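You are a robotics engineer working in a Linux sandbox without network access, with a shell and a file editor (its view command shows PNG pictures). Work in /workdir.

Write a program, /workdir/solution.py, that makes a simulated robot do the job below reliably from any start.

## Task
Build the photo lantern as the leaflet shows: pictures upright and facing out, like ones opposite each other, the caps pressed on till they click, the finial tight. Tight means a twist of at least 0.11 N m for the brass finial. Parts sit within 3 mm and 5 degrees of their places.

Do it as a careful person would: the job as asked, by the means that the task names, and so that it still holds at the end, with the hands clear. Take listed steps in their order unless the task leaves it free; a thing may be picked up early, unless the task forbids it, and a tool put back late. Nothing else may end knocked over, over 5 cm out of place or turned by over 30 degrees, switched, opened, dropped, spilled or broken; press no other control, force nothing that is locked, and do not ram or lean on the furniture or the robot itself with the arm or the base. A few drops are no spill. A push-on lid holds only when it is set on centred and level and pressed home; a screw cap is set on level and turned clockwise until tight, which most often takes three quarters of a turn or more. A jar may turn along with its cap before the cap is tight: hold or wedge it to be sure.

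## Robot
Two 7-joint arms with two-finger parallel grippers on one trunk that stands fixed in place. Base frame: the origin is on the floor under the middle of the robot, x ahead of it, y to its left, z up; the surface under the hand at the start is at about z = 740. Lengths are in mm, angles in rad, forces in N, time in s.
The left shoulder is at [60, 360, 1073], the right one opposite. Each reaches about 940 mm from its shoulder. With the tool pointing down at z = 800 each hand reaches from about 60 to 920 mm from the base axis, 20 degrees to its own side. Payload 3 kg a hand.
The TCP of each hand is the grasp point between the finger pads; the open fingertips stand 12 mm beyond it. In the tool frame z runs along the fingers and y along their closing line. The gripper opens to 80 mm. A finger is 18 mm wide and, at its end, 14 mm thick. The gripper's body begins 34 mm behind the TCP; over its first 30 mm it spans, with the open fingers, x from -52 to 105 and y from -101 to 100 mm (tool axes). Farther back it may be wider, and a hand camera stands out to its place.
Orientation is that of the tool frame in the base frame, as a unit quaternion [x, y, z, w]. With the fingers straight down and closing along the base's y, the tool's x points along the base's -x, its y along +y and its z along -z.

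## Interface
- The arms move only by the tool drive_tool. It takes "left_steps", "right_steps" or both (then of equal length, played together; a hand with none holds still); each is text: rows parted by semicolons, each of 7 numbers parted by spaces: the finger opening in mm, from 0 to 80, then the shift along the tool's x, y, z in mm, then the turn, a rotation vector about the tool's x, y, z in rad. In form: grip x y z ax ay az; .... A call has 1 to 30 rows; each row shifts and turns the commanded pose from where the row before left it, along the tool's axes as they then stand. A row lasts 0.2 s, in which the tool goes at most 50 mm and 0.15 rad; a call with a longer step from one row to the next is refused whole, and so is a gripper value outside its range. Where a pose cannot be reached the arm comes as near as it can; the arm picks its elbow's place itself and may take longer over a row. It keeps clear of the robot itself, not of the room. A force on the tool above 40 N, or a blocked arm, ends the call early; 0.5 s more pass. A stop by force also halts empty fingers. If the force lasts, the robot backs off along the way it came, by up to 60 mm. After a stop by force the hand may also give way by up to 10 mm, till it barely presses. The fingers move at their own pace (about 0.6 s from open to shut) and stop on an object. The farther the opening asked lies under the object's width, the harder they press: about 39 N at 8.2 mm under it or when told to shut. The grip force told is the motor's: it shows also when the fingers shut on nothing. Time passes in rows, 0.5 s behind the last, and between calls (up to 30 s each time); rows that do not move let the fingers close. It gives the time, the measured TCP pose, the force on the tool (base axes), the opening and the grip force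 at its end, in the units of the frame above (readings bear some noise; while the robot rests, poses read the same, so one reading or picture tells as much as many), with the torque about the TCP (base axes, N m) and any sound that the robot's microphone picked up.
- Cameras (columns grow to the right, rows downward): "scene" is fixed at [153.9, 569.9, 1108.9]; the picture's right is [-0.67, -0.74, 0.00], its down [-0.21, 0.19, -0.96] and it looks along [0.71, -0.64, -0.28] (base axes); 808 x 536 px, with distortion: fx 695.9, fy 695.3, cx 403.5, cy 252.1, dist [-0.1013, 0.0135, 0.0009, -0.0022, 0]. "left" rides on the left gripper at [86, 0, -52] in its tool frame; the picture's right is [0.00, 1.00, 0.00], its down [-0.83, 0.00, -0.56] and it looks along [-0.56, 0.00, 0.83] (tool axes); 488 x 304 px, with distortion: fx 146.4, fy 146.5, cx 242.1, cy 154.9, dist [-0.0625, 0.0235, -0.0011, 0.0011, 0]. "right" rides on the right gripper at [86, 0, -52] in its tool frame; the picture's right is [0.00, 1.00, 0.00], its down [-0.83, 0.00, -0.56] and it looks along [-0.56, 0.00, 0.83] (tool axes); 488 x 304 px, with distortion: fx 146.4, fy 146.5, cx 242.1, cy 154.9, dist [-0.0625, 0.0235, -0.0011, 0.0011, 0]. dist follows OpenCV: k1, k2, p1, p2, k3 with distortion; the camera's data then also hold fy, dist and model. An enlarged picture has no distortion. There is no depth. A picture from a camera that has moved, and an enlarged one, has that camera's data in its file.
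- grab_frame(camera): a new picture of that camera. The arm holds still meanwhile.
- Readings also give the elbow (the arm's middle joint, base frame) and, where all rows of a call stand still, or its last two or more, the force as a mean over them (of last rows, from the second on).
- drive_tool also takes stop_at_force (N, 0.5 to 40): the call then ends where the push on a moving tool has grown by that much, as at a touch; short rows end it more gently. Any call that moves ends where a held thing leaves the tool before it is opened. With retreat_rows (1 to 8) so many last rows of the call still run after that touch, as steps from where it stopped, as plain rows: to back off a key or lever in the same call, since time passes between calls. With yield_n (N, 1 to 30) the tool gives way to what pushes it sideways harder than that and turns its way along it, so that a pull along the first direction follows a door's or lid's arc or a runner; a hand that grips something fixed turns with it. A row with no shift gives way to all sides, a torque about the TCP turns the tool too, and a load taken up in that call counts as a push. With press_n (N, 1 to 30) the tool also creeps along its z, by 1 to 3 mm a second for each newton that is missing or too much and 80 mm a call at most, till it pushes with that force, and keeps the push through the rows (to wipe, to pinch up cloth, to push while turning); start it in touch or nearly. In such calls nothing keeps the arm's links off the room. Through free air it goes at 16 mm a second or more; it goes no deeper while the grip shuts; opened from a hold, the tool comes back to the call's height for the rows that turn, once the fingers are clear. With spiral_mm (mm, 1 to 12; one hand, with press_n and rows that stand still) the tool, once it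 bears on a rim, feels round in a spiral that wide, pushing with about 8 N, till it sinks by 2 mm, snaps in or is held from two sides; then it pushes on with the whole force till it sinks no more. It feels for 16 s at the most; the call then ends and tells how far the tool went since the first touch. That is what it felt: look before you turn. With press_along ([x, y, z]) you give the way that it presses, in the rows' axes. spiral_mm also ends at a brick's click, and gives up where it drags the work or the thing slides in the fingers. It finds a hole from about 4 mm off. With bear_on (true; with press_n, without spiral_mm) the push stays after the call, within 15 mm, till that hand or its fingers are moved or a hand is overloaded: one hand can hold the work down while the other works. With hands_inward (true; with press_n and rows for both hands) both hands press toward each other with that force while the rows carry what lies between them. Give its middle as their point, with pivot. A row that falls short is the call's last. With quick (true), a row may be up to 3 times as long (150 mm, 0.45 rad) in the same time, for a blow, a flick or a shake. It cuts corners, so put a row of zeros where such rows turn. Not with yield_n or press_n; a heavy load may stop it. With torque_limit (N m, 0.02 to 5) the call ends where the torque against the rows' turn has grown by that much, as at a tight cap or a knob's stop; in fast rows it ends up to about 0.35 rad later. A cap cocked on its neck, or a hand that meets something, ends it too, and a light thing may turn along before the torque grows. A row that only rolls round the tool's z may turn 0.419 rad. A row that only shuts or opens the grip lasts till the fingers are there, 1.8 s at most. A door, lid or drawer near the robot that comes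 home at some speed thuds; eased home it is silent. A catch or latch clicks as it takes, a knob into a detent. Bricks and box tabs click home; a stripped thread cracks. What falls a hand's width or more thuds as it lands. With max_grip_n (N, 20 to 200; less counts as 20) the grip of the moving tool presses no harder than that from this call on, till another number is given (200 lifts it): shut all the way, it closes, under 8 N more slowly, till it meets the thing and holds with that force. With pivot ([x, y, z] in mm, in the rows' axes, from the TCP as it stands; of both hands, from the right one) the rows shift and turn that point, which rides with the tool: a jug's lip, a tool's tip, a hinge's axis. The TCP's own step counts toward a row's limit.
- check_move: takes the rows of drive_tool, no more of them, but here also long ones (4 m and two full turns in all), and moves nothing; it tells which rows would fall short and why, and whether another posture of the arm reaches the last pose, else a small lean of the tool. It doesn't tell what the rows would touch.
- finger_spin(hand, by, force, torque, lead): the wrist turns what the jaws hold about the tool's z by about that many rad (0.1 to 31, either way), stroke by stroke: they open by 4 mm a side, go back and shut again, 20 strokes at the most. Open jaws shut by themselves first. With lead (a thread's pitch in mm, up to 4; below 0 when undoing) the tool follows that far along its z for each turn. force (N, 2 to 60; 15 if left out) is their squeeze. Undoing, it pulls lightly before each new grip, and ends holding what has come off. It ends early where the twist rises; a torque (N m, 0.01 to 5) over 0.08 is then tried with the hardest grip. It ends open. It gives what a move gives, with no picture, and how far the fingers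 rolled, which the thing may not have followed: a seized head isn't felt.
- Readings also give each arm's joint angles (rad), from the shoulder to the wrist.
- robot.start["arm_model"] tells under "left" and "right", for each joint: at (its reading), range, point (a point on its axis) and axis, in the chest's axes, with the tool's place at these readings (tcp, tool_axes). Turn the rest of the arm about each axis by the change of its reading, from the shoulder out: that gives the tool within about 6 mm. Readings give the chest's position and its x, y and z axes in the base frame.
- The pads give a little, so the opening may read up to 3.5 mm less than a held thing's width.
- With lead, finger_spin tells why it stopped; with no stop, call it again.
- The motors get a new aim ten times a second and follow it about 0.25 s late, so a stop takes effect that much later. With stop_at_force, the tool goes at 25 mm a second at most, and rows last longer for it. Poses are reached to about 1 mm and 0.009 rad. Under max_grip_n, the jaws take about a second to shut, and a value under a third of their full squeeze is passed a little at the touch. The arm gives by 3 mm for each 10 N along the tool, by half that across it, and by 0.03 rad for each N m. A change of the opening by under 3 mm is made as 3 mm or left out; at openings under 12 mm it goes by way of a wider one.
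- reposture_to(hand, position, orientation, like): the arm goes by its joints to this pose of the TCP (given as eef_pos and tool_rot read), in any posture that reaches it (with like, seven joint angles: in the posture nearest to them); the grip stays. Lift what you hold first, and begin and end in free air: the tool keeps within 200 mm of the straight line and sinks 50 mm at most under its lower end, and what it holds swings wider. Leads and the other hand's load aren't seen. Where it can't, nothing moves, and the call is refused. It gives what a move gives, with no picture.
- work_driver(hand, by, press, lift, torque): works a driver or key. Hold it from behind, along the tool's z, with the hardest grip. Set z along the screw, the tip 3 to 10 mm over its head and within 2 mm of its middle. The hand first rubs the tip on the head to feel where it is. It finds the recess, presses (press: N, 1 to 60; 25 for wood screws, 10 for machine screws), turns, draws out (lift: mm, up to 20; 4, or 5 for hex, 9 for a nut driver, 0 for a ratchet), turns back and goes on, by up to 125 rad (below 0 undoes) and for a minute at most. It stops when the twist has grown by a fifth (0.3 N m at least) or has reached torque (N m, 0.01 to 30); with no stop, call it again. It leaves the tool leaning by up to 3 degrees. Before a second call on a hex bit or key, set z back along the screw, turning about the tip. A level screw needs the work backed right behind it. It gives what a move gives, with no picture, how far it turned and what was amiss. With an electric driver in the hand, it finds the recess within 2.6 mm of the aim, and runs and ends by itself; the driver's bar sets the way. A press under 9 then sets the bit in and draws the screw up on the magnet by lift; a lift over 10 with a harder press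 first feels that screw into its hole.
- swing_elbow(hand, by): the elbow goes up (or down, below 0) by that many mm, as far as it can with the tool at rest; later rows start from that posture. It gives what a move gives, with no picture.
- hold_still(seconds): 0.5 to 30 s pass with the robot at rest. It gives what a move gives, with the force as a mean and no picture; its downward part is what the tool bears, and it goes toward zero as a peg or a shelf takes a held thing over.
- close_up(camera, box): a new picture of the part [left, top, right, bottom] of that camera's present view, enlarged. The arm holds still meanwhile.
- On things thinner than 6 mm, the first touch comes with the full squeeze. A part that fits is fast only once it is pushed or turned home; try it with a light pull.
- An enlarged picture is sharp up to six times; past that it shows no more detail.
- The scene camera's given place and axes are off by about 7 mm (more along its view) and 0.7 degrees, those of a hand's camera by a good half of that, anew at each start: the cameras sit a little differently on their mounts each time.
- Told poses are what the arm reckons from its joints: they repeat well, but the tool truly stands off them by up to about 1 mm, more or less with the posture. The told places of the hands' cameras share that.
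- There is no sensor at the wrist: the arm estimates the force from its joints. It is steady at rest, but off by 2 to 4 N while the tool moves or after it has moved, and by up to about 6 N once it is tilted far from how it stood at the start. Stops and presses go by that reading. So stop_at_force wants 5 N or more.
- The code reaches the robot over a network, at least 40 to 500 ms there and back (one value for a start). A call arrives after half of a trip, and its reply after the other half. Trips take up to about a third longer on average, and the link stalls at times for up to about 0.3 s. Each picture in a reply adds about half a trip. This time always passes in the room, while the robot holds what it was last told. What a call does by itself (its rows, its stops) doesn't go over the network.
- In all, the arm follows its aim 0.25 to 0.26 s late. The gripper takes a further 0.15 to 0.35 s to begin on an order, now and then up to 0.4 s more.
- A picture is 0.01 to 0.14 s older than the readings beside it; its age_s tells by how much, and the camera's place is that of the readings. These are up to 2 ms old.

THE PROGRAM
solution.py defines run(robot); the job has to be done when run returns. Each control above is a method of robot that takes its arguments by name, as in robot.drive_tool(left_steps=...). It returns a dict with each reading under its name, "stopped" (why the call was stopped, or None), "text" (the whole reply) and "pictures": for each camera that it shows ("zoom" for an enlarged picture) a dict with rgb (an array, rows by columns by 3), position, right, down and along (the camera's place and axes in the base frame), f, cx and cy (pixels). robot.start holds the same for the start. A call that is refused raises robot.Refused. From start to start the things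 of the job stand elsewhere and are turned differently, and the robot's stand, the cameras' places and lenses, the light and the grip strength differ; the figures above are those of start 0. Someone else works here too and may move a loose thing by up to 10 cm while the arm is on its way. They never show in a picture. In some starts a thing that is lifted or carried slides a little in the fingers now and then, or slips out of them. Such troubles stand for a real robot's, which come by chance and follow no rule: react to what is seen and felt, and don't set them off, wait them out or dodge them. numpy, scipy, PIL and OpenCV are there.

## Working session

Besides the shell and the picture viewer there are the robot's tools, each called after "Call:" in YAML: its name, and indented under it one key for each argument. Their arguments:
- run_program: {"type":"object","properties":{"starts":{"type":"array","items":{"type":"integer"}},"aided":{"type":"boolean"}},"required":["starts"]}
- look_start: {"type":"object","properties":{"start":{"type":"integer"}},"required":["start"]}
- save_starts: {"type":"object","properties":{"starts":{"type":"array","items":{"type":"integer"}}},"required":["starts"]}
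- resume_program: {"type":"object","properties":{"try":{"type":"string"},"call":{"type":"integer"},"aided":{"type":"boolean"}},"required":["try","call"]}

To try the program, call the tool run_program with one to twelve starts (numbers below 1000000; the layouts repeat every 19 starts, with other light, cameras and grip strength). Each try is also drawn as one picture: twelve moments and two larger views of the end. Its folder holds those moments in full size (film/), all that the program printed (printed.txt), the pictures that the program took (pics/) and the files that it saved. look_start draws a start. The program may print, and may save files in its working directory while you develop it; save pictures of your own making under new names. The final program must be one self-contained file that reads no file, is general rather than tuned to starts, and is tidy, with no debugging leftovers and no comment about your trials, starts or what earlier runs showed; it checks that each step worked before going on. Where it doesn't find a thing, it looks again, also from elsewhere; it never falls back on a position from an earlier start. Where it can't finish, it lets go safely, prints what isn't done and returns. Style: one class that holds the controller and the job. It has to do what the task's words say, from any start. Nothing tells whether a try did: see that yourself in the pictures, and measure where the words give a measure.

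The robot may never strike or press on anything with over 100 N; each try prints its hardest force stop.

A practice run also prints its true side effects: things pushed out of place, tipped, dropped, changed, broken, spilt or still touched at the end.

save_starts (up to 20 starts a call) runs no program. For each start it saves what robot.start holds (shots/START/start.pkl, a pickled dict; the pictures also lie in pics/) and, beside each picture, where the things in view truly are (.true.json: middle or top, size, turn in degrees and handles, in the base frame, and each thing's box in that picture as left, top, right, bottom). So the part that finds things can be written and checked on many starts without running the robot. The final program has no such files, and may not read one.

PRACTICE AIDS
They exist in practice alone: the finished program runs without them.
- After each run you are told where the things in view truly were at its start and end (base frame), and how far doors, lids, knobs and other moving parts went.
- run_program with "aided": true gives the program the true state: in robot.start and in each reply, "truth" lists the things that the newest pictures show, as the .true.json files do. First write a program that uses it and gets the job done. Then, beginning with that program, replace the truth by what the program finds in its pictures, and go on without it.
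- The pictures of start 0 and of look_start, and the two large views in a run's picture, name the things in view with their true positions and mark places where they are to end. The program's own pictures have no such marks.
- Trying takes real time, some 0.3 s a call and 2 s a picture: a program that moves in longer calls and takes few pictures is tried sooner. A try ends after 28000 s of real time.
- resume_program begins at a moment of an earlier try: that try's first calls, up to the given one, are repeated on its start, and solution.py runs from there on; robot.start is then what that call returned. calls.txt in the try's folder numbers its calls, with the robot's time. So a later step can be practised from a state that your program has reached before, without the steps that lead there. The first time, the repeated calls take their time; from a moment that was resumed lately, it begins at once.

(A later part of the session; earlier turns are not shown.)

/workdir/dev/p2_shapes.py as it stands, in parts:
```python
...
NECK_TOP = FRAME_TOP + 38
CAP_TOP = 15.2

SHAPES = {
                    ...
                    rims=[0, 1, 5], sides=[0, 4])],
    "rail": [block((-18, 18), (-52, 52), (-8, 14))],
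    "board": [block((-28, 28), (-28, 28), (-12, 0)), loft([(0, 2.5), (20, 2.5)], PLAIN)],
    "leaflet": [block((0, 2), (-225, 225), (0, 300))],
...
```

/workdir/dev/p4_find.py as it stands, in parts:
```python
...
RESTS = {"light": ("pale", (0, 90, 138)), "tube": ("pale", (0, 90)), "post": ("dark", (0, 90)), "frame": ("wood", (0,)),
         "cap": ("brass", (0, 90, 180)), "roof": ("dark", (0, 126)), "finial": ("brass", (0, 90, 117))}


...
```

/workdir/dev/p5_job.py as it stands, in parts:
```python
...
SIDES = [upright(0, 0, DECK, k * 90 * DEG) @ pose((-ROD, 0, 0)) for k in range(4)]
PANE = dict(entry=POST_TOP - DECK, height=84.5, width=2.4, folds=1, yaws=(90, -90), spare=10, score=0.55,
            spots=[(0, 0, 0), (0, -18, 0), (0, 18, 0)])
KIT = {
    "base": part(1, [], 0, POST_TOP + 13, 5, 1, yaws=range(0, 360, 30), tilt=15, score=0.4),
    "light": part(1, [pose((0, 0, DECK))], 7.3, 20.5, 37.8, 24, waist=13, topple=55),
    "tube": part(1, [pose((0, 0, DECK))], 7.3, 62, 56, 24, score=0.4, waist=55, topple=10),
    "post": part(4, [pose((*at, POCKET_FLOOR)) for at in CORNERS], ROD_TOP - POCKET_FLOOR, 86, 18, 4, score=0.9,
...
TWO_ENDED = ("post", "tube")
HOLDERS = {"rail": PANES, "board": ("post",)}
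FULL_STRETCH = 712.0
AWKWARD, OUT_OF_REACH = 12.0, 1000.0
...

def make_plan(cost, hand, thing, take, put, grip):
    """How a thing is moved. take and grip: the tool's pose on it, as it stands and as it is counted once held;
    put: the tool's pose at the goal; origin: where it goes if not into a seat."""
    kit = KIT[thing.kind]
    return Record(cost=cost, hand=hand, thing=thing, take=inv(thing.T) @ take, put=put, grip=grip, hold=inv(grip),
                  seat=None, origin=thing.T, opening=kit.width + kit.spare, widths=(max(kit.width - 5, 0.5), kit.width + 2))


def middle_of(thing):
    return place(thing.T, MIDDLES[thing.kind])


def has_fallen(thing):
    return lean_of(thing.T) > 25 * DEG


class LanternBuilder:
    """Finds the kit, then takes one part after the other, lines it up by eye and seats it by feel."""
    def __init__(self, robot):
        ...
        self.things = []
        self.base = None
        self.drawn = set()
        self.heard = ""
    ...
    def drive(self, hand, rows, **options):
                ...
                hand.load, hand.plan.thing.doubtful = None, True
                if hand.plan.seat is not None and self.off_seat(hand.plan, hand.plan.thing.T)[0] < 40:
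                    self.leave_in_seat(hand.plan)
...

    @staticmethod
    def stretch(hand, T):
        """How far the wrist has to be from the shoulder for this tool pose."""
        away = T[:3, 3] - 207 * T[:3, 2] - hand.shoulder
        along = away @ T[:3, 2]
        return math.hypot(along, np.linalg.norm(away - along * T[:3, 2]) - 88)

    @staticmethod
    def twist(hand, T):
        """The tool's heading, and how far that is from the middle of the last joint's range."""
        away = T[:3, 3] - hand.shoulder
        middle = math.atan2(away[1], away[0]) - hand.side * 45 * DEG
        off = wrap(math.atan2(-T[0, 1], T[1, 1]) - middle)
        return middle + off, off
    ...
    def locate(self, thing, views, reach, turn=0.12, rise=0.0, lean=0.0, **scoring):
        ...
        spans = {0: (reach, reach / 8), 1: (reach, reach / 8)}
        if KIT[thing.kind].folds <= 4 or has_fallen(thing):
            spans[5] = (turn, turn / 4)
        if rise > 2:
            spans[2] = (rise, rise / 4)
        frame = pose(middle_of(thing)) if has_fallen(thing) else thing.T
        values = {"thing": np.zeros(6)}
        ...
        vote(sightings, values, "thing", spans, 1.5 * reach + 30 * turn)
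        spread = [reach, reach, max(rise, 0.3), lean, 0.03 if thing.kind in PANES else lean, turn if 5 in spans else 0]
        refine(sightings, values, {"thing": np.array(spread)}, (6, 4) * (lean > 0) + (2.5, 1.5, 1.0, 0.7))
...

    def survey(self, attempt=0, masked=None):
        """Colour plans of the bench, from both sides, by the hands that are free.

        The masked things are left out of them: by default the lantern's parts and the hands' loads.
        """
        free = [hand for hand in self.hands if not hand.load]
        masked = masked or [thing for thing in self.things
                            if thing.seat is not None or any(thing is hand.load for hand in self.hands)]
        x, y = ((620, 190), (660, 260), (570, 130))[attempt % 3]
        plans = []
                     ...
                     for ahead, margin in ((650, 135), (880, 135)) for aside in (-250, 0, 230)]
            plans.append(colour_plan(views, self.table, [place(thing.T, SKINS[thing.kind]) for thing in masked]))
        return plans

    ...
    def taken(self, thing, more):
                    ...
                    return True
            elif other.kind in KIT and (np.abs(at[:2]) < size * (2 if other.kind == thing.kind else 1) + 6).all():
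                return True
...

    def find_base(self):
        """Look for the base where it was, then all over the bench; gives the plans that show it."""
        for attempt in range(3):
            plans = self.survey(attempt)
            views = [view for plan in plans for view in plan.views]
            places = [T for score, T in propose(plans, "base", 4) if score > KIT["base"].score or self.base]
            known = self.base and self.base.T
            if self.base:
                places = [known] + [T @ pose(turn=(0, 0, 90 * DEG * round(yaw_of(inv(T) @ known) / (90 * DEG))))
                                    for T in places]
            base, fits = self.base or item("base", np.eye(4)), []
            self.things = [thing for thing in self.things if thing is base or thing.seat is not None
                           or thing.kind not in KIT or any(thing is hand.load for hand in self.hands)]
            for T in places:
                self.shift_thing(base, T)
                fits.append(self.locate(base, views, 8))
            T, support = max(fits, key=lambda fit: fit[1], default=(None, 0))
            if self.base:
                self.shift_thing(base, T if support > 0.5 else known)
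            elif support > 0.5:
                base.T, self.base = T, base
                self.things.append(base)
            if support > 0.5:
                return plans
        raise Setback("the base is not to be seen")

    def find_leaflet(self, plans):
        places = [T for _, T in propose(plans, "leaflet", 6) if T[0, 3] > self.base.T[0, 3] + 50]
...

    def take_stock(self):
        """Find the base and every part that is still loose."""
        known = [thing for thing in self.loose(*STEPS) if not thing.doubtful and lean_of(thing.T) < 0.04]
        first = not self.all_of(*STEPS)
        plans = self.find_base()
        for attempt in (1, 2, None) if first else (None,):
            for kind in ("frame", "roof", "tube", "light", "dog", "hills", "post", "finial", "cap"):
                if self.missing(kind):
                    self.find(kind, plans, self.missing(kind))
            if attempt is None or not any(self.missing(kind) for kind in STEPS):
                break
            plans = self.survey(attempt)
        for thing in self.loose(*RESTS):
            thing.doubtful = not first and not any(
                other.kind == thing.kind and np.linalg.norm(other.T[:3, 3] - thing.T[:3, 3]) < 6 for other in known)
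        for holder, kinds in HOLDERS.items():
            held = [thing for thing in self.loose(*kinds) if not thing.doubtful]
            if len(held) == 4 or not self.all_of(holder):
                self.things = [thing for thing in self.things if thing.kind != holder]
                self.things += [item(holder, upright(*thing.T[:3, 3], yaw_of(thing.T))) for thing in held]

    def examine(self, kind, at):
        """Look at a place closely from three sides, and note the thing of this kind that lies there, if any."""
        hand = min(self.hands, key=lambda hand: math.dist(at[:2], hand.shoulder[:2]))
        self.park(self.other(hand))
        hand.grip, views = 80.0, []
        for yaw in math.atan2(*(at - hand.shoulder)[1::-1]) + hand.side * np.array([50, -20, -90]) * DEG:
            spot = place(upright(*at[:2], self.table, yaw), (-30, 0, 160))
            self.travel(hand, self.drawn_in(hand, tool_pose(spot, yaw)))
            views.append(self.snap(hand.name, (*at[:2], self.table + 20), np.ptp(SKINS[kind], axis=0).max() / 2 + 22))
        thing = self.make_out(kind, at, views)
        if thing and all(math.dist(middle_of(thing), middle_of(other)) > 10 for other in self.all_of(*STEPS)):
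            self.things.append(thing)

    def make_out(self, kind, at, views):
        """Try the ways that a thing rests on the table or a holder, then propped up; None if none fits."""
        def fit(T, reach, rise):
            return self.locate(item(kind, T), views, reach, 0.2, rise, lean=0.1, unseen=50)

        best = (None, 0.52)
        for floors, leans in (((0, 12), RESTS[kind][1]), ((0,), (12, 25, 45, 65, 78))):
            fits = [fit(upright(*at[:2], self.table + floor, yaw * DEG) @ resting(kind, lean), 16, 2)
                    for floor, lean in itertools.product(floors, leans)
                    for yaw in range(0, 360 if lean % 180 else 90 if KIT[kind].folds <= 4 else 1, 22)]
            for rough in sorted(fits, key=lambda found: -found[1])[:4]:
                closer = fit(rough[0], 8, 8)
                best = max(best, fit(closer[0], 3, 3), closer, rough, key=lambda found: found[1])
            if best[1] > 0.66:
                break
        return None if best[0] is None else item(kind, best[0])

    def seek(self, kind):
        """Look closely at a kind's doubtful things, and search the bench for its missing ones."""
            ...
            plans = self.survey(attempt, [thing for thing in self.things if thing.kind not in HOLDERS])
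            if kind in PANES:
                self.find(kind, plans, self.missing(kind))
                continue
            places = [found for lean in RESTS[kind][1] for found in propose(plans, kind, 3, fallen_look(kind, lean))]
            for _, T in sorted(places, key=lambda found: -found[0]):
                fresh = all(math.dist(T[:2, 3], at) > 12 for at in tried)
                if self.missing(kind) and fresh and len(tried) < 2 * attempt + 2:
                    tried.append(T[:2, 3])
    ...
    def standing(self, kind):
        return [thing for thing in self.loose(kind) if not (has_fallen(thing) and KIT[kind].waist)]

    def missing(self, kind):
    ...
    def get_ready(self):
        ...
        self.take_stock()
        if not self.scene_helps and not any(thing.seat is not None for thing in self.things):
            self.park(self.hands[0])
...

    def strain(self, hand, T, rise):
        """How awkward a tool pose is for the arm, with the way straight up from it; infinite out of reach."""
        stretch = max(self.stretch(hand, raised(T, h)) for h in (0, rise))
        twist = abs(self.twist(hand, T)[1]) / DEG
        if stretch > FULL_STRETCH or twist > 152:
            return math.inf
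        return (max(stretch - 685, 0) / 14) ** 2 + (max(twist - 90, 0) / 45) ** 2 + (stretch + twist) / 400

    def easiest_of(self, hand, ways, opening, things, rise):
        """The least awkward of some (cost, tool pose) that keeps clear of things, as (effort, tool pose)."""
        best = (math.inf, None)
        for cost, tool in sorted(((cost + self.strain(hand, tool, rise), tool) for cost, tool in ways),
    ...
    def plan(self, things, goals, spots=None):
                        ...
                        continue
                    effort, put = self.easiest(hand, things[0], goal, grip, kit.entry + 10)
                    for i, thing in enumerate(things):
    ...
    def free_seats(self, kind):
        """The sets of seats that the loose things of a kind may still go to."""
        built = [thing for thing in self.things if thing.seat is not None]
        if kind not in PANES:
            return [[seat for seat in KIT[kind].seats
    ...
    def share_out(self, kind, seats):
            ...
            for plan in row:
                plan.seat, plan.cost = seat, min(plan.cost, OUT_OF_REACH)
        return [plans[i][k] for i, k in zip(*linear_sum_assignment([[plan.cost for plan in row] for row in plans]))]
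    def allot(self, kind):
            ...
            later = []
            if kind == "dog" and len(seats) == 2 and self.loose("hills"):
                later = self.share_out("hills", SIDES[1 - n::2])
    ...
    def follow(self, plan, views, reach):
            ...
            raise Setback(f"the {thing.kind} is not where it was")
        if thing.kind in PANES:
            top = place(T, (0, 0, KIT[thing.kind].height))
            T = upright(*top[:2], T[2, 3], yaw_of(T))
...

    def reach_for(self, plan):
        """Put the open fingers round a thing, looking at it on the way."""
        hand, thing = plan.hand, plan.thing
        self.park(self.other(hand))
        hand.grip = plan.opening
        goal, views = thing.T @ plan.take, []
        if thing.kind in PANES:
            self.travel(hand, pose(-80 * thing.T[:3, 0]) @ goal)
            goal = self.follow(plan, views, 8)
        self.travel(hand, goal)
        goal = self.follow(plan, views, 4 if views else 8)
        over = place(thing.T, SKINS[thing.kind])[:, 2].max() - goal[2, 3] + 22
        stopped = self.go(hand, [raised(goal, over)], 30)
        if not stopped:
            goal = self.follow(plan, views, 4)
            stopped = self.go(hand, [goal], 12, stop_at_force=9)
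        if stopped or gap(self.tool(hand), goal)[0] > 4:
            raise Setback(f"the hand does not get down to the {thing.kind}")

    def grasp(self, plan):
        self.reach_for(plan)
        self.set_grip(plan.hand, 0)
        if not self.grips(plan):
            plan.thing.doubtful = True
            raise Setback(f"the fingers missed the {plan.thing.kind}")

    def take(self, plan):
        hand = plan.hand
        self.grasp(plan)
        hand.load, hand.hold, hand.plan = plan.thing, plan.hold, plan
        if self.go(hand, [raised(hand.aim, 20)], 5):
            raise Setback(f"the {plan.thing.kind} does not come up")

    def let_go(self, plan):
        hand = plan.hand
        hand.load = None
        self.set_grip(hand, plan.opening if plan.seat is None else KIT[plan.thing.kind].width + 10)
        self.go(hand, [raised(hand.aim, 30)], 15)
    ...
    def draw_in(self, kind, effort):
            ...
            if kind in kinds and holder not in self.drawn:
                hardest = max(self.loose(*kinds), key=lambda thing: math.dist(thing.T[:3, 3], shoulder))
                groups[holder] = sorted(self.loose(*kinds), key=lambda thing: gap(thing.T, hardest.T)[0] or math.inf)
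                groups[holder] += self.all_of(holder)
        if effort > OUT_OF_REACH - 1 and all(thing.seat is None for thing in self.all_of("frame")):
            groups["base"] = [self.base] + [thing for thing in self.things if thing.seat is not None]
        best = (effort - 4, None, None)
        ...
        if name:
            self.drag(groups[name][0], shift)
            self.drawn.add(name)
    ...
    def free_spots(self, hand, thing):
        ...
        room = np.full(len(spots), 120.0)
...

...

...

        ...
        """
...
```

View /tmp/a.png

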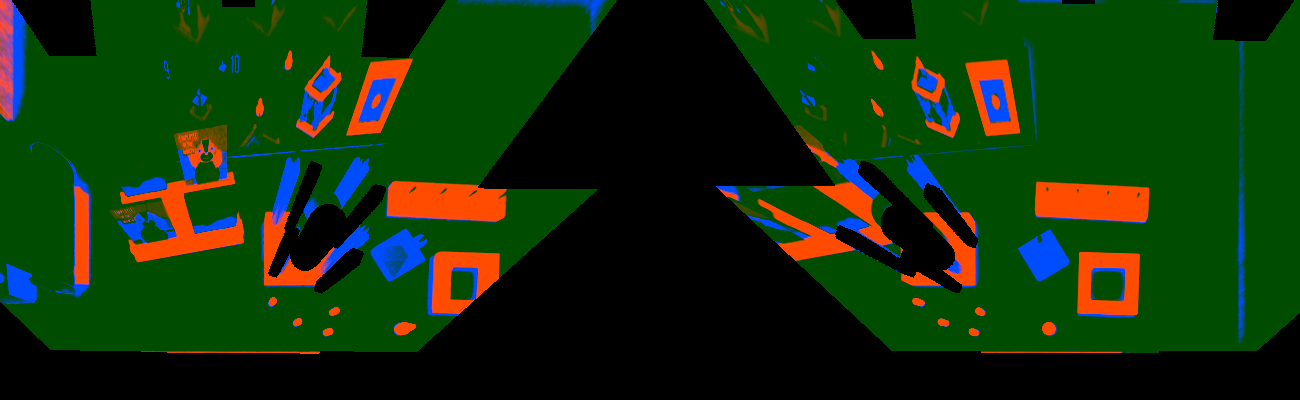

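```bash
cd /workdir/dev; mkdir -p bak; cp p?_*.py bak/; python3 - <<'E'
import sys;sys.path.insert(0,'/tmp')
from ed import Ed
with Ed('p2_shapes.py') as e:
    e('''    "rail": [block((-18, 18), (-52, 52), (-8, 14))],
''','''    "rack": [block((-64.5, 64.5), (-108, 108), (-8, 0), WARM, True),
             *[block(sorted((x + 1.6 * s, x + 12 * s)), (-108, 108), (0, GROOVE), edges=True)
               for x in (-45, 45) for s in (1, -1)]],
''')
    e('CAP_TOP = 15.2\n','CAP_TOP, GROOVE = 15.2, 14.0\n')
with Ed('p4_find.py') as e:
    e('''         "cap": ("brass", (0, 90, 180)), "roof": ("dark", (0, 126)), "finial": ("brass", (0, 90, 117))}
''','''         "cap": ("brass", (0, 90, 180)), "roof": ("dark", (0, 126)), "finial": ("brass", (0, 90, 117)),
         "dog": ("print", (5, 45, 90)), "hills": ("print", (5, 45, 90))}
PANE_FACE = sheet((-34, -17, 0, 17, 34), (5, 24, 43, 62, 81))
PANE_RIM = sheet((-45, 45), (5, 24, 43, 62, 81)) + sheet((-34, -17, 0, 17, 34), (-5, 91))
''')
    e.method('colour_plan','''
def colours(rgb):
    """How much each pixel is of each colour, from its values as multiples of the table's own."""
    r, g, b = np.moveaxis(rgb, 2, 0)
    light, whole = rgb.mean(axis=2), rgb.sum(axis=2) + 0.3
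    warmth, greenness = (r - b) / whole, (g - (r + b) / 2) / whole

    def above(value, low, high):
        return np.clip((value - low) / (high - low), 0, 1).astype(np.float32)

    maps = dict(wood=above(warmth, 0.10, 0.18) * above(greenness, -0.06, -0.03) * above((r - g) / whole, 0.0, 0.03),
                brass=above((g - b) / whole, 0.11, 0.18) * above((r - g) / whole, 0.0, 0.03),
                dark=above(-light, -0.72, -0.55) * above(-np.abs(warmth), -0.2, -0.12),
                pale=above(light, 1.15, 1.4) * above(-np.abs(warmth), -0.16, -0.1),
                green=above(greenness, 0.05, 0.1) * above((g - r) / whole, 0.0, 0.04),
                sky=above(-warmth, 0.03, 0.08) * above(light, 0.7, 0.9),
                pink=above((r - g) / whole, 0.04, 0.08) * above(-(g - b) / whole, -0.06, -0.03))
    return dict(maps, print=np.max([maps[name] for name in ("pale", "green", "sky", "pink")], axis=0))


def unmasked(view, things):
    """Where a hand's view shows neither the fingers nor these things."""
    free = np.ones(view.rgb.shape[:2], np.float32)
    fingers = [place(view.tool, list(itertools.product(*box))) for box in hand_boxes(view.opening)[:4]]
    for points in fingers + [place(thing.T, SKINS[thing.kind]) for thing in things]:
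        pixels, depth = project(view, points)
        if (depth > 10).any():
            cv2.fillConvexPoly(free, cv2.convexHull(pixels[depth > 10].astype(np.int32)), 0.0)
    return free


def colour_plan(views, table, masked):
    """Views from one place, laid on the table's plane and told apart by colour, without the masked things."""
    origin, size = np.array([WORK_X[0] - 80, WORK_Y[0] - 180]), (650, 400)
    y, x = np.meshgrid(np.arange(size[0]) * CELL + origin[1], np.arange(size[1]) * CELL + origin[0])
    ground = np.stack([x, y, np.full_like(x, table)], axis=-1)
    total, weight = np.zeros(x.shape + (3,)), np.zeros(x.shape)
    for view in views:
        pixels, depth = project(view, ground)
        inside = (depth > 20) & (pixels > 1).all(axis=2) & (pixels < view.size - 2).all(axis=2)
        share = inside * sample(unmasked(view, masked), pixels) * view.f ** 2
        total += share[..., None] * sample(cv2.GaussianBlur(view.rgb, (0, 0), 0.7), pixels)
        weight += share
    seen = weight > 1
    rgb = total / np.maximum(weight, 1)[..., None]
    top = seen & (x > 570) & (x < 920) & (np.abs(y) < 400)
    top = rgb[top if top.sum() > 500 else seen] + 1
    light = top.mean(axis=1, keepdims=True)
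    grey = np.median(top / light, axis=0) * np.median(light)
    maps = {name: share * seen for name, share in dict(colours(rgb / grey), seen=np.ones_like(x, np.float32)).items()}
    return Record(views=views, eye=views[0].T[:3, 3], table=table, origin=origin, grey=grey, maps=maps)
''',indent='')
    e.s=e.s.rstrip('\n')+'''


def probe(view, turns, places, probes):
    """The score of colour probes in a view with colour maps, for each of many turns and places."""
    score = 0
    for colour, weight, points in probes:
        pixels = project(view, np.array(points) @ turns.transpose(0, 2, 1) + places[:, None])[0]
        score += weight * sample(view.maps[colour], pixels).mean(axis=1)
    return score


def search_pane(kind, views, at, table):
    """The rough pose of a pane that lies any way round near a place: a random search that narrows on its colours."""
    luck, middle = np.random.default_rng(0), MIDDLES[kind]
    probes = [("print", 1, PANE_FACE), ("print", -1, PANE_RIM), ("dark", 0.6 * (kind == "dog"), PANE_FACE)]
    turns = Rotation.from_quat(luck.normal(size=(20000, 4))).as_matrix()
    middles = luck.uniform((*(at[:2] - 50), table), (*(at[:2] + 50), table + 70), (len(turns), 3))
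    for spread in 0.65 ** np.arange(8):
        middles[:, 2] = np.maximum(middles[:, 2], table + np.abs(turns[:, 2]) @ SKINS[kind].std(axis=0))
        best = np.argsort(-sum(probe(view, turns, middles - turns @ middle, probes) for view in views))[:200]
        found = pose(middles[best[0]], Rotation.from_matrix(turns[best[0]]).as_rotvec()) @ pose(-middle)
        best = np.repeat(best, 25)
        turns = turns[best] @ Rotation.from_rotvec(luck.normal(0, 0.2 * spread, (len(best), 3))).as_matrix()
        middles = middles[best] + luck.normal(0, 7 * spread, (len(best), 3))
    return found


def spun(kind, T, turn):
    """The pose, turned about the thing's middle."""
    return T @ pose(MIDDLES[kind], turn) @ pose(-MIDDLES[kind])


def right_way_round(kind, T, views, guess):
    """Of a pane's four like poses the one whose faces the views show; among equals, the nearest to a guess."""
    def merit(U):
        sides = [LOOKS[kind][2] if place(inv(U), view.T[:3, 3])[0] < 0 else [("pale", 1, PANE_FACE)] for view in views]
        score = sum(probe(view, U[None, :3, :3], U[None, :3, 3], side)[0] for view, side in zip(views, sides))
        return score - 0.04 * gap(U, guess)[1]

    return max((spun(kind, T, math.pi * axis) for axis in np.eye(4, 3)), key=merit)


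'''
with Ed('p5_job.py') as e:
    e('''    "base": part(1, [], 0, POST_TOP + 13, 5, 1, yaws=range(0, 360, 30), tilt=15, score=0.4),
''','''    "base": part(1, [], 0, POST_TOP + 13, 5, 1, yaws=range(0, 360, 30), tilt=15, score=0.4),
    "rack": part(1, [], 0, 0, 0, 2),
''')
    e('''HOLDERS = {"rail": PANES, "board": ("post",)}''','''HOLDERS = {"rack": PANES, "board": ("post",)}
SLOTS = [upright(x, y, 0, yaw) for x in (-45, 45) for y in (-56, 56) for yaw in (0, math.pi)]''')
    e('''            spots=[(0, 0, 0), (0, -18, 0), (0, 18, 0)])''','''            spots=[(0, 0, 0), (0, -18, 0), (0, 18, 0)], waist=43)''')
    e('yaws=(90, -90), \n','yaws=(90, -90),\n')
    e.method('make_plan','''
def make_plan(cost, hand, thing, take, put, grip):
    """How a thing is moved.

    take, grip: the tool's pose on it, as it stands and as it is counted once held; put: the tool's pose at the goal.
    host, seat, entry: what it goes into, where, and how deep; origin: where it is set down otherwise.
    """
    kit = KIT[thing.kind]
    return Record(cost=cost, hand=hand, thing=thing, take=inv(thing.T) @ take, put=put, grip=grip, hold=inv(grip),
                  host=None, seat=None, entry=kit.entry, origin=thing.T, edgewise=False,
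                  opening=kit.width + kit.spare, widths=(max(kit.width - 5, 0.5), kit.width + 2))
''',indent='')
    e.method('has_fallen','''
def has_fallen(thing):
    """Whether a thing has to be set up before it can be built in."""
    return bool(KIT[thing.kind].waist) and lean_of(thing.T) > (8 if thing.kind in PANES else 25) * DEG
''',indent='')
    e('''        self.base = None
''','''        self.base = self.handled = None
        self.greys = {}
''')
    e('''                if hand.plan.seat is not None and self.off_seat''','''                if hand.plan.host is self.base and self.off_seat''')
    e('''    @staticmethod
    def twist(hand, T):''','''    @staticmethod
    def bend(hand, T):
        """How far the tool has to point above the forearm's line, with the elbow up; 0 if it points below."""
        fingers, away = T[:3, 2], T[:3, 3] - 207 * T[:3, 2] - hand.shoulder
        away = away - 88 * unit(away - (away @ fingers) * fingers)
        length = np.linalg.norm(away)
        corner = np.clip((length ** 2 + FOREARM ** 2 - UPPER_ARM ** 2) / (2 * length * FOREARM), -1, 1)
        pitch = math.asin(away[2] / length) - math.acos(corner) - 12 * DEG
        along, _, above = fingers @ upright(0, 0, 0, math.atan2(away[1], away[0]))[:3, :3] @ pose(turn=(0, -pitch, 0))[:3, :3]
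        return math.acos(min(along, 1.0)) if above > 0 else 0.0

    @staticmethod
    def twist(hand, T):''')
    e('FULL_STRETCH = 712.0','UPPER_ARM, FOREARM, FULL_STRETCH = 326.6, 392.8, 712.0')
    e.method('strain','''
    def strain(self, hand, T, rise):
        """How awkward a tool pose is for the arm, with the way straight up from it; infinite out of reach."""
        stretch = max(self.stretch(hand, raised(T, h)) for h in (0, rise))
        twist = abs(self.twist(hand, T)[1]) / DEG
        if stretch > FULL_STRETCH or twist > 152 or T[2, 2] > -0.45:
            return math.inf
        bend = self.bend(hand, T) / DEG
        cost = (max(stretch - 685, 0) / 14) ** 2 + (max(twist - 90, 0) / 45) ** 2 + (max(bend - 12, 0) / 8) ** 2
        return cost + (stretch + twist) / 400 if bend < 30 else math.inf
''')
    e('''        if KIT[thing.kind].folds <= 4 or has_fallen(thing):
            spans[5] = (turn, turn / 4)''','''        leans = lean_of(thing.T) > 25 * DEG
        if KIT[thing.kind].folds <= 4 or leans:
            spans[5] = (turn, turn / 4)''')
    e('''pose(middle_of(thing)) if has_fallen(thing) else thing.T''','''pose(middle_of(thing)) if leans else thing.T''')
    e('''        spread = [reach, reach, max(rise, 0.3), lean, 0.03 if thing.kind in PANES else lean, turn if 5 in spans else 0]''',
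      '''        sway = max(lean, 0.03 * (thing.kind in PANES and not leans))
        spread = [reach, reach, max(rise, 0.3), lean, sway, turn if 5 in spans else 0]''')
    e('''        masked = masked or [thing for thing in self.things
                            if thing.seat is not None or any(thing is hand.load for hand in self.hands)]
''','''        masked = [*masked, *(hand.load for hand in self.hands if hand.load)]
''')
    e('''    def survey(self, attempt=0, masked=None):
        """Colour plans of the bench, from both sides, by the hands that are free.

        The masked things are left out of them: by default the lantern's parts and the hands' loads.
        """
''','''    def survey(self, attempt, masked):
        """Colour plans of the bench from both sides, by the hands that are free, without the masked things."""
''')
    e('''            plans.append(colour_plan(views, self.table, [place(thing.T, SKINS[thing.kind]) for thing in masked]))
''','''            plans.append(colour_plan(views, self.table, masked))
            self.greys[hand.name] = plans[-1].grey
''')
    e('''            elif other.kind in KIT and (np.abs''','''            elif other.kind not in HOLDERS and (np.abs''')
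    e.method('find_base','''
    def find_base(self):
        """Look for the base where it was, then round about or all over the bench; gives the plans that show it."""
        base = self.base or item("base", np.eye(4))
        known, spent = base.T, self.loose(*STEPS)
        self.things = [thing for thing in self.things if all(thing is not other for other in spent)]
        for attempt in range(3):
            plans = self.survey(attempt, [])
            views = [view for plan in plans for view in plan.views]
            if self.base:
                near = [T for _, T in propose(plans, "base", 12) if math.dist(T[:2, 3], known[:2, 3]) < 130]
                places = [known] + [upright(*T[:3, 3], yaw_of(known) + yaw * DEG)
                                    for T in near + [known] for yaw in (0, 12, -12, 24, -24, 36, -36, 45)]
            else:
                places = [T for score, T in propose(plans, "base", 4) if score > KIT["base"].score]
            best = (known, 0.5)
            for T in places:
                if best[1] < 0.8 or not self.base:
                    self.shift_thing(base, T)
                    best = max(best, self.locate(base, views, 8), key=lambda fit: fit[1])
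            self.shift_thing(base, best[0])
            if best[1] > 0.5:
                self.things += [] if self.base else [base]
                self.base = base
                return plans
        raise Setback("the base is not to be seen")
''')
    e.method('take_stock','''
    def take_stock(self):
        """Find the base and every part that is still loose."""
        known = [thing for thing in self.loose(*STEPS) if not thing.doubtful and lean_of(thing.T) < 0.06]
        first = not self.all_of(*STEPS)
        plans = self.find_base()
        if self.built():
            masked = self.built() + [hand.load for hand in self.hands if hand.load]
            plans = [colour_plan(plan.views, self.table, masked) for plan in plans]
        for attempt in (1, 2, None) if first else (None,):
            for kind in ("frame", "roof", "tube", "light", "dog", "hills", "post", "finial", "cap"):
                if self.missing(kind):
                    self.find(kind, plans, self.missing(kind))
            if attempt is None or not any(self.missing(kind) for kind in STEPS):
                break
            plans = self.survey(attempt, [])
        for thing in self.loose(*STEPS):
            thing.doubtful = not first and not any(
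                other.kind == thing.kind and np.linalg.norm(other.T[:3, 3] - thing.T[:3, 3]) < 6 for other in known)
        self.note_holders([view for plan in plans for view in plan.views])

    def note_holders(self, views):
        """The rack and the board lie under their parts; once these are partly gone, where they were."""
        panes, posts = self.loose(*PANES), [thing for thing in self.loose("post") if not thing.doubtful]
        if len(posts) == 4 or not self.all_of("board"):
            self.things = [thing for thing in self.things if thing.kind != "board"]
            self.things += [item("board", upright(*post.T[:3, 3], yaw_of(post.T))) for post in posts]
        if len(panes) == 4 or panes and not self.all_of("rack"):
            middle = np.mean([pane.T[:3, 3] for pane in panes], axis=0)
            self.things = [thing for thing in self.things if thing.kind != "rack"]
            self.things.append(item("rack", upright(*middle, np.median([yaw_of(pane.T) for pane in panes]))))
        for rack in self.all_of("rack"):
            T, support = self.locate(rack, views, 12)
            rack.T = T if support > 0.5 else rack.T
''')
    e.method('examine','''
    def examine(self, kind, at):
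        """Look at a place closely from several sides, and note the thing of this kind that lies there, if any."""
        hand = min(self.hands, key=lambda hand: math.dist(at[:2], hand.shoulder[:2]))
        self.park(self.other(hand))
        hand.grip, views = 80.0, []
        sides, margin = ((50, -20, -90, -160), 40) if kind in PANES else ((50, -20, -90), 22)
        for yaw in math.atan2(*(at - hand.shoulder)[1::-1]) + hand.side * np.array(sides) * DEG:
            spot = place(upright(*at[:2], self.table, yaw), (-30, 0, 160))
            self.travel(hand, self.drawn_in(hand, tool_pose(spot, yaw)))
            views.append(self.snap(hand.name, (*at[:2], self.table + 20), np.ptp(SKINS[kind], axis=0).max() / 2 + margin))
        thing = (self.make_out_pane if kind in PANES else self.make_out)(kind, at, views)
        if thing and all(math.dist(middle_of(thing), middle_of(other)) > 10 for other in self.all_of(*STEPS)):
            self.things.append(thing)

    def make_out_pane(self, kind, at, views):
        """A pane may lie propped any way: search for it by colour, then fit its edges; None if none fits."""
        for view in views:
            free = unmasked(view, self.all_of("leaflet", "light", "tube", *PANES))
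            maps = colours(view.rgb / self.greys[view.camera])
            view.maps = {name: cv2.GaussianBlur(share * free, (0, 0), 2) for name, share in maps.items()}
        rough, best = search_pane(kind, views, at, self.table), (None, 0.55)
        for quarter in (0, 1):
            T = spun(kind, rough, (quarter * math.pi / 2, 0, 0))
            for reach in (6, 3):
                T, support = self.locate(item(kind, T), views, reach, 0.02 * reach, reach, lean=0.1, unseen=50)
                best = max(best, (T, support), key=lambda found: found[1])
        if best[0] is None:
            return None
        return item(kind, right_way_round(kind, best[0], views, (self.handled or self.base).T))
''')
    e('''            if kind in PANES:
                self.find(kind, plans, self.missing(kind))
                continue
''','')
    e('''                fresh = all(math.dist(T[:2, 3], at) > 12 for at in tried)
''','''                fresh = all(math.dist(T[:2, 3], at) > 12 for at in tried) and not self.behind_leaflet(T)
''')
    e.method('taken','''
    def behind_leaflet(self, T):
        spots = [place(inv(leaflet.T), T[:3, 3]) for leaflet in self.all_of("leaflet")]
        return any(x > -10 and abs(y) < 285 for x, y, _ in spots)

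    def taken(self, thing, more):
        """Whether a thing's place is within another one, or behind the leaflet."""
        for other in self.lying_about() + more:
            size = np.abs(SKINS[other.kind][:, :2]).max(axis=0) * (2 if other.kind == thing.kind else 1) + 6
            if other.kind in ("base", *STEPS) and (np.abs(place(inv(other.T), thing.T[:3, 3])[:2]) < size).all():
                return True
        return self.behind_leaflet(thing.T)
''')
    e('''        return [thing for thing in self.loose(kind) if not (has_fallen(thing) and KIT[kind].waist)]
''','''        return [thing for thing in self.loose(kind) if not has_fallen(thing)]

    def built(self):
        return [thing for thing in self.things if thing.seat is not None]
''')
    e('''and not any(thing.seat is not None for thing in self.things):''','''and not self.built():''')
    e('''        built = [thing for thing in self.things if thing.seat is not None]
        if kind not in PANES:''','''        built = self.built()
        if kind not in PANES:''')
    e('''[self.base] + [thing for thing in self.things if thing.seat is not None]''','''[self.base] + self.built()''')
    e('''                plan.seat, plan.cost = seat, min(plan.cost, OUT_OF_REACH)''','''                plan.host, plan.seat, plan.cost = self.base, seat, min(plan.cost, OUT_OF_REACH)''')
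    e('''len(seats) == 2 and self.loose("hills"):''','''len(seats) == 2 and self.standing("hills"):''')
    e('''        if thing.kind in PANES:
            top = place''','''        if thing.kind in PANES and not plan.edgewise:
            top = place''')
    e.method('reach_for','''
    def reach_for(self, plan):
        """Put the open fingers round a thing, looking at it on the way."""
        hand, thing = plan.hand, plan.thing
        self.park(self.other(hand))
        self.handled, hand.grip = thing, plan.opening
        goal, views = thing.T @ plan.take, []
        if thing.kind in PANES and not plan.edgewise:
            self.travel(hand, pose(-80 * thing.T[:3, 0]) @ goal)
            goal = self.follow(plan, views, 8)
        self.travel(hand, goal)
        goal = self.follow(plan, views, 4 if views else 8)
        over = place(thing.T, SKINS[thing.kind])[:, 2].max() - goal[2, 3] + 22
        stopped = self.go(hand, [raised(goal, max(over, 12))], 30)
        if not stopped:
            goal = self.follow(plan, views, 4)
            stopped = self.straddle(plan, goal) if plan.edgewise else self.go(hand, [goal], 12, stop_at_force=9)
        if stopped or gap(self.tool(hand), goal)[0] > (7 if plan.edgewise else 4):
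            raise Setback(f"the hand does not get down to the {thing.kind}")

    def straddle(self, plan, goal):
        """A pane is nearly as wide as the open fingers: one goes down first and nudges it, then the other.

        Tells whether they were stopped short.
        """
        hand, T, across = plan.hand, plan.thing.T, goal[:3, 1]
        normal = -np.sign(T[:3, 0] @ goal[:3, 2]) * T[:3, 0]
        hinge = goal[:3, 3] + 40 * across - normal * (normal @ (goal - T)[:3, 3])
        path = [pose(hinge + aside * across - depth * normal, roll * np.cross(normal, across)) @ pose(-hinge) @ goal
                for aside, depth, roll in ((3, -6, 0.06), (3, 1.9, 0.06), (-1.3, 1.9, 0.06), (-1.2, 1.9, 0), (-1.2, 5, 0))]
        if not self.go(hand, path[:1], 12, stop_at_force=9):
            self.go(hand, path[1:], 1.2, stop_at_force=7)
        depth = normal @ (goal - self.tool(hand))[:3, 3]
        plan.hold = pose(depth * normal @ goal[:3, :3]) @ inv(plan.grip)
        return depth < 1 or gap(self.tool(hand), goal)[1] > 0.035
''')
    e('''plan.opening if plan.seat is None else KIT[plan.thing.kind].width + 10)''','''KIT[plan.thing.kind].width + 10 if plan.host is self.base else plan.opening)''')
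    e.method('drag','''
    def drag(self, movers, shift):
        """Pull things along the bench by the first of them: the base by a rod, a holder by a part that stands in it."""
        thing = movers[0]
        rod = [(*max(CORNERS, key=lambda at: thing.T[:3, :2] @ at @ shift), 0)]
        plan = self.handle(thing, pose(shift) @ thing.T, rod if thing is self.base else None)
        self.grasp(plan)
        self.go(plan.hand, [pose(shift) @ plan.hand.aim], 4, stop_at_force=25)
        self.let_go(plan)
        for mover in movers:
            mover.T = pose(shift) @ mover.T
''')
    e('self.drag(groups[name][0], shift)','self.drag(groups[name], shift)')
    e('''                hardest = max(self.loose(*kinds), key=lambda thing: math.dist(thing.T[:3, 3], shoulder))
                groups[holder] = sorted(self.loose(*kinds), key=lambda thing: gap(thing.T, hardest.T)[0] or math.inf)
''','''                held = [thing for kind in kinds for thing in self.standing(kind)]
                hardest = max(held, key=lambda thing: math.dist(thing.T[:3, 3], shoulder))
                groups[holder] = sorted(held, key=lambda thing: gap(thing.T, hardest.T)[0] or math.inf)
''')
    e('''        room = np.full(len(spots), 120.0)
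        for other in self.things:
            if other is not thing:
                points = place(other.T, SKINS[other.kind])
                away = KDTree(points[:, :2]).query(spots)[0]
                room = np.minimum(room, away * (1 if points[:, 2].max() > self.table + 40 else 1.7))
        merit = np.where(room > 45, room - 0.08 * np.linalg.norm(spots - (660, 220 * hand.side), axis=1), -np.inf)
''','''        room, size = np.full(len(spots), 120.0), np.linalg.norm(np.ptp(SKINS[thing.kind], axis=0)) / 2
        for other in self.things:
            if other is not thing:
                points = place(other.T, SKINS[other.kind])
                away = KDTree(points[:, :2]).query(spots)[0]
                room = np.minimum(room, (away > size) * away * (1 if points[:, 2].max() > self.table + 40 else 1.7))
        merit = np.where(room > 45, room - 0.08 * np.linalg.norm(spots - (660, 220 * hand.side), axis=1), -np.inf)
''')
    e.method('off_the_table','''
    @staticmethod
    def over_floor(at, floor, yaw, tilt):
        """The tool at a place, or as much over it as the fingers need; yaw and tilt in degrees."""
        return tool_pose((*at[:2], max(at[2], floor + finger_depth(tilt) + 1.5)), yaw * DEG, tilt * DEG)
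''')
    e('''        width = np.ptp(SKINS[thing.kind][:, 1])
''','''        width, floor = np.ptp(SKINS[thing.kind][:, 1]), place(thing.T, SKINS[thing.kind])[:, 2].min()
''')
    e('''self.off_the_table(place(T, (0, 0, kit.waist)), yaw, tilt)''','''self.over_floor(place(T, (0, 0, kit.waist)), floor, yaw, tilt)''')
    e('''                take = self.off_the_table(place(T, (0, 0, SKINS[thing.kind][:, 2].mean())), yaw, tilt)
                yield (tilt / 40) ** 2 + 40 + abs(wrap(skew, 90)) / 5, take, min(80.0, 1.4 * width + 10), {tilt: 0}
''','''                take = self.over_floor(place(T, (0, 0, SKINS[thing.kind][:, 2].mean())), floor, yaw, tilt)
                for short in (0, 5):
                    cost = (tilt / 40) ** 2 + 40 + abs(wrap(skew, 90)) / 5 + 2 * short
                    yield cost, take @ pose((0, 0, -short)), min(80.0, 1.4 * width + 10), {tilt: 0}
''')
    e('''self.off_the_table((*spot, self.table + height), yaw, tilt))''','''self.over_floor((*spot, self.table + height), self.table, yaw, tilt))''')
    e('''    def set_down(self, plan):''','''    def plan_for_pane(self, thing):
        """The best plan to take a fallen pane by its side edges and stand it in the rack.

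        Where no grip allows that, it is laid on a free spot so that the next grip will.
        """
        others = [other for other in self.things if other is not thing]
        best = Record(cost=math.inf)

        def edge_grip(face, end, height, tilt):
            on_face = pose((1.2 * face, 0, height), (0, face * math.pi / 2, 0)) @ upright(0, 0, 0, (face * end > 0) * math.pi)
            return on_face @ tool_pose((0, 0, finger_depth(tilt)), 0, tilt * DEG)

        @functools.cache
        def lying(face):
            """Handy poses on the table with this face up, and the effort to take it from there."""
            flat = spun(thing.kind, pose(-MIDDLES[thing.kind]), (0, -face * math.pi / 2, 0))
            poses = [upright(*spot, self.table + 1.2, yaw * DEG) @ flat
                     for spot in self.free_spots(self.hands[0], thing) for yaw in range(0, 360, 15)]
            again = [self.easiest_of(self.hands[0], [(30, T @ edge_grip(face, 1, 76, -50))], 84, others, 30)[0] for T in poses]
            return [(cost, T) for cost, T in zip(again, poses) if cost < math.inf]

        shapes = itertools.product(self.hands, (1, -1), (1, -1), (76, 60, 43, 26, 10), range(-55, 26, 5))
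        for hand, face, end, height, tilt in shapes:
            grip = edge_grip(face, end, height, tilt)
            cost = (tilt / 40) ** 2 + abs(height - 43) / 40
            cost, take = self.easiest_of(hand, [(cost, thing.T @ grip)], 84, others, 30)
            goals = [(0, rack.T @ slot, rack, slot) for rack in self.all_of("rack") for slot in SLOTS if height > 43
                     and all(math.dist(place(rack.T @ slot, MIDDLES["pane"]), middle_of(other)) > 60 for other in others
                             if other.kind in PANES)]
            if cost + 30 < best.cost:
                goals += [(extra, T, None, None) for extra, T in lying(face)]
            for extra, T, host, seat in goals:
                if cost + extra + 1.5 < best.cost:
                    effort, put = self.easiest_of(hand, [(cost + extra, T @ grip)], 80, others, 30)
                    if effort < best.cost:
                        best = make_plan(effort, hand, thing, take, put, grip)
                        best.host, best.seat, best.entry, best.origin = host, seat, GROOVE, thing.T if host else T
                        best.edgewise, best.opening, best.widths = True, 80.0, (74, 79.4)
        if best.cost == math.inf:
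            raise Setback(f"no grip reaches the fallen {thing.kind}")
        return best

    def set_up(self, thing):
        """Take a fallen thing one move toward standing, and look at it anew."""
        plan = self.plan_for_pane(thing) if thing.kind in PANES else self.plan_setting_up(thing)
        self.take(plan)
        if plan.host:
            self.insert(plan)
            thing.doubtful = True
            self.let_go(plan)
        else:
            self.set_down(plan)
        self.seek(thing.kind)

    def set_down(self, plan):''')
    e('''        hand, thing, base = plan.hand, plan.thing, self.base.T
''','''        hand, thing, base = plan.hand, plan.thing, plan.host.T
''')
    e('''self.snap_thing(hand.name, self.base, 5)]
        mouth = raised(base @ plan.seat, KIT[thing.kind].entry)''','''self.snap_thing(hand.name, plan.host, 5)]
        mouth = raised(base @ plan.seat, plan.entry)''')
    e('for seen in (thing, self.base)]','for seen in (thing, plan.host)]')
    e('hosts = [self.base] + [other','hosts = [plan.host] + [other')
    e('own = [] if host is self.base else','own = [] if host is plan.host else')
    e('''raise Setback("the base is not where it was")''','''raise Setback(f"the {plan.host.kind} is not where it was")''')
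    e('''        seat = self.base.T @ plan.seat
        for host in''','''        seat = plan.host.T @ plan.seat
        for host in''')
    e('''        hand, thing, kit = plan.hand, plan.thing, KIT[plan.thing.kind]
        self.travel(hand, raised(self.seat_goal(plan), kit.entry + 6))''','''        hand, thing = plan.hand, plan.thing
        self.travel(hand, raised(self.seat_goal(plan), kit.entry + 6))''')
    a=e.s.index('    def line_up(');b=e.s.index('    def leave_in_seat(')
    e.s=e.s[:a]+e.s[a:b].replace('kit.entry','plan.entry')+e.s[b:]
    e.method('put_in','''
    def put_in(self, plan):
        self.insert(plan)
        plan.hand.load = None
        self.leave_in_seat(plan)
        self.finish(plan)
''')
    e('''    def leave_in_seat(self, plan):''','''    def insert(self, plan):
        for attempt in range(3):
            self.line_up(plan)
            self.heard = ""
            if self.lower(plan, feel=attempt > 0):
                return
        raise Setback(f"the {plan.thing.kind} does not go in")

    def leave_in_seat(self, plan):''')
    e('''        plan.seat, self.heard = thing.seat, ""''','''        plan.host, plan.seat, self.heard = self.base, thing.seat, ""''')
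    e('''        for _ in range(4):
            if self.loose(kind) and not self.standing(kind):
                plan = self.plan_setting_up(self.loose(kind)[0])
                self.take(plan)
                self.set_down(plan)
                self.seek(kind)
''','''        for _ in range(5):
            if self.loose(kind) and not self.standing(kind):
                self.set_up(self.loose(kind)[0])
''')
    e('''        if plan.seat is not None:
            _, put''','''        if plan.host is self.base:
            _, put''')
E
python3 - <<'E'
s=open('/workdir/dev/wrap.py').read()
s=s.replace("if t.kind not in('rail','board')","if t.kind!='board'")
s=s.replace("'find' in st or 'pin_down' in st or 'make_out' in st:","'find' in st or 'pin_down' in st or 'make_out' in st or 'make_out_pane' in st:")
s=s.replace("""    def make_out(s,kind,at,views):
        t0=time.time();pickle.dump((kind,at,views,s.things,s.table),open(f'look{s.robot.n}.pkl','wb'));t=super().make_out(kind,at,views)
""","""    def make_out_pane(s,*a):return s.make_out(*a)
    def make_out(s,kind,at,views):
        t0=time.time();pickle.dump((kind,at,views,s.things,s.table,s.greys,(s.handled or s.base)),open(f'look{s.robot.n}.pkl','wb'));t=(super().make_out_pane if kind in PANES else super().make_out)(kind,at,views)
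""")
s=s.replace("""f'{middle_of(t)} lean {lean_of(t.T)/DEG:.0f} head""","""f'{middle_of(t)} face {-t.T[:3,0]} lean {lean_of(t.T)/DEG:.0f} head""")
s=s.replace("""    def plan_setting_up(s,thing):
        t0=time.time();p=super().plan_setting_up(thing);h=p.hand;T=thing.T@p.take;P=p.origin@p.take;tl=lambda T:f'yaw {s.twist(h,T)[0]/DEG:.0f} tilt {math.asin(-T[2,0])/DEG:.0f} at {T[:3,3]} str {s.stretch(h,T):.0f}'
""","""    def plan_for_pane(s,thing):return s.plan_setting_up(thing)
    def plan_setting_up(s,thing):
        if hasattr(s.robot,'start'):pickle.dump({k:v for k,v in vars(s).items() if k not in('robot','state')},open(f'setup{s.robot.n}.pkl','wb'))
        t0=time.time();p=(super().plan_for_pane if thing.kind in PANES else super().plan_setting_up)(thing);h=p.hand;T=thing.T@p.take;P=p.put;tl=lambda T:f'yaw {s.twist(h,T)[0]/DEG:.0f} tilt {math.asin(-T[2,0])/DEG:.0f} at {T[:3,3]} str {s.stretch(h,T):.0f} bend {s.bend(h,T)/DEG:.0f}'
""")
s=s.replace("lean {lean_of(p.origin)/DEG:.0f} ({time","lean {lean_of(p.origin)/DEG:.0f} {p.host and p.host.kind} ({time")
s=s.replace("s.log('WAY',t.kind,shift)","s.log('WAY',t[0].kind,shift)")
s=s.replace("""    resumed=False
""","""    drops=None;until=None
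    def drive(s,hand,rows,**o):
        if s.drops and hand.load and hand.load.kind==s.drops[0][0] and hand.plan.host is s.base and [x.function for x in inspect.stack(0)[2:4]]==['travel','line_up']:
            kind,skip,f=s.drops[0]
            if skip:s.drops[0]=(kind,skip-1,f)
            else:
                s.drops.pop(0);k=max(1,int(f*(len(rows)-2)));s.log('DROP',kind,k,'of',len(rows))
                text=';'.join(' '.join(f'{v:.6f}' for v in(0 if i<k-1 else min(80,KIT[kind].width+12),*r)) for i,r in enumerate(rows[:min(k+2,30)]+[STILL]*2)[:30]) if 0 else ';'.join(' '.join(f'{v:.6f}' for v in(0 if i<k-1 else min(80,KIT[kind].width+12),*r)) for i,r in enumerate((rows[:k+1]+[STILL]*2)[:30]))
                s.call('drive_tool',**{hand.name+'_steps':text});s.forget_aim(hand);hand.grip=min(80,KIT[kind].width+12);rows=[STILL]
        return super().drive(hand,rows,**o)
    def lacking(s,kind):
        if s.until and STEPS.index(kind)>STEPS.index(s.until):return 0
        return super().lacking(kind)
    resumed=False
""")
s=s.replace("""    try:
        if fn:""","""    try:
        if fn and fn.endswith('.drops'):
            c=eval(open(fn).read());c=c.get(int(os.getcwd().split('start')[-1].split('/')[0]),c.get(0)) if not resume else c['r']
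            b.drops,b.until=list(c[0]),c[1];b.build()
        elif fn:""")
open('/workdir/dev/wrap.py','w').write(s)
E
python3 build.py; cat > lk.py <<'E'
import sys;sys.path.insert(0,'/workdir/dev')
from wrap import *
from mont import mont
class B(job.LanternBuilder):
    def __init__(s):s.hands=[]
ims=[];cols=3
for a in sys.argv[1:]:
  for f in sorted(glob.glob(f'/workdir/runs/{a}.pkl')):
    kind,at,views,things,table,*more=pickle.load(open(f,'rb'));b=B();b.things=things;b.table=table
    if more:b.greys,b.handled=more
    t0=time.time();t=(b.make_out_pane if kind in PANES else b.make_out)(kind,at,views);cols=len(views)
    print(f[14:-4],kind,at[:2].round(),t and f'{middle_of(t).round()} face {-t.T[:3,0]} lean {lean_of(t.T)/DEG:.0f} head {math.atan2(t.T[1,2],t.T[0,2])/DEG:.0f} sup {b.locate(t,views,1,.02)[1]:.2f}',f'{time.time()-t0:.0f}s',flush=True)
    ims+=[draw(v,[(b.sight(v,t,[]),t.T)] if t else [],f[14:-4]) for v in views]
mont(ims,cols if len(ims)<21 else 2*cols,'/tmp/a.png',.7 if len(ims)<21 else .4)
E
python3 - <<'E'
import sys;sys.path.insert(0,'/workdir/dev')
from wrap import *
views,things,table,R=pickle.load(open('/workdir/runs/030_start15/v.pkl','rb'))
b=Dev.__new__(Dev);vars(b).update(pickle.load(open('/workdir/runs/029_start15/state560.pkl','rb')))
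class L:
    n=0
    def log(s,*a):print('   ',*a,flush=True)
b.robot=L();os.chdir('/tmp')
b.things=[t for t in b.things if t.kind!='rail'];rack=job.item('rack',R);b.things.append(rack);b.handled=None
b.greys={'left':np.median(views[3].rgb[:100].reshape(-1,3),axis=0)};print(b.greys)
t=b.make_out_pane('hills',np.array([735,200,741.]),views[:3]);b.things.append(t)
rack.T,s=b.locate(rack,views,12);print(rack.T[:3,3],s)
p=b.plan_for_pane(t)
t.T=p.origin;p=b.plan_for_pane(t)
E
```

```text
{'left': array([112., 113., 110.], dtype=float32)}
    MADE OUT hills at [735. 200. 741.] call 0 [726.04 216.65 755.53] face [ 0.32 -0.04 -0.95] lean 109 head 173 sup 0.92 fit89 1s
      fit90 locate<<module> 0.87 l1.00/36 l1.00/38 l1.00/44 l0.46/63 l0.70/70 l0.93/73 l1.00/60 l1.00/56 l1.00/33 thing=[-2.77  0.98  0.08  0.    0.   19.46]
[806.65 203.7  748.82] 0.8731501057082452
    SETUP hills right cost 9.7 yaw 173 tilt -54 at [690.   221.2  759.83] str 712 bend 0 > yaw -7 tilt 55 at [739.39 155.66 824.82] str 682 bend 0 lean 109 rack (2s)
    SETUP hills right cost 9.7 yaw 173 tilt -54 at [690.   221.2  759.83] str 712 bend 0 > yaw -7 tilt 55 at [739.39 155.66 824.82] str 682 bend 0 lean 109 rack (2s)
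```

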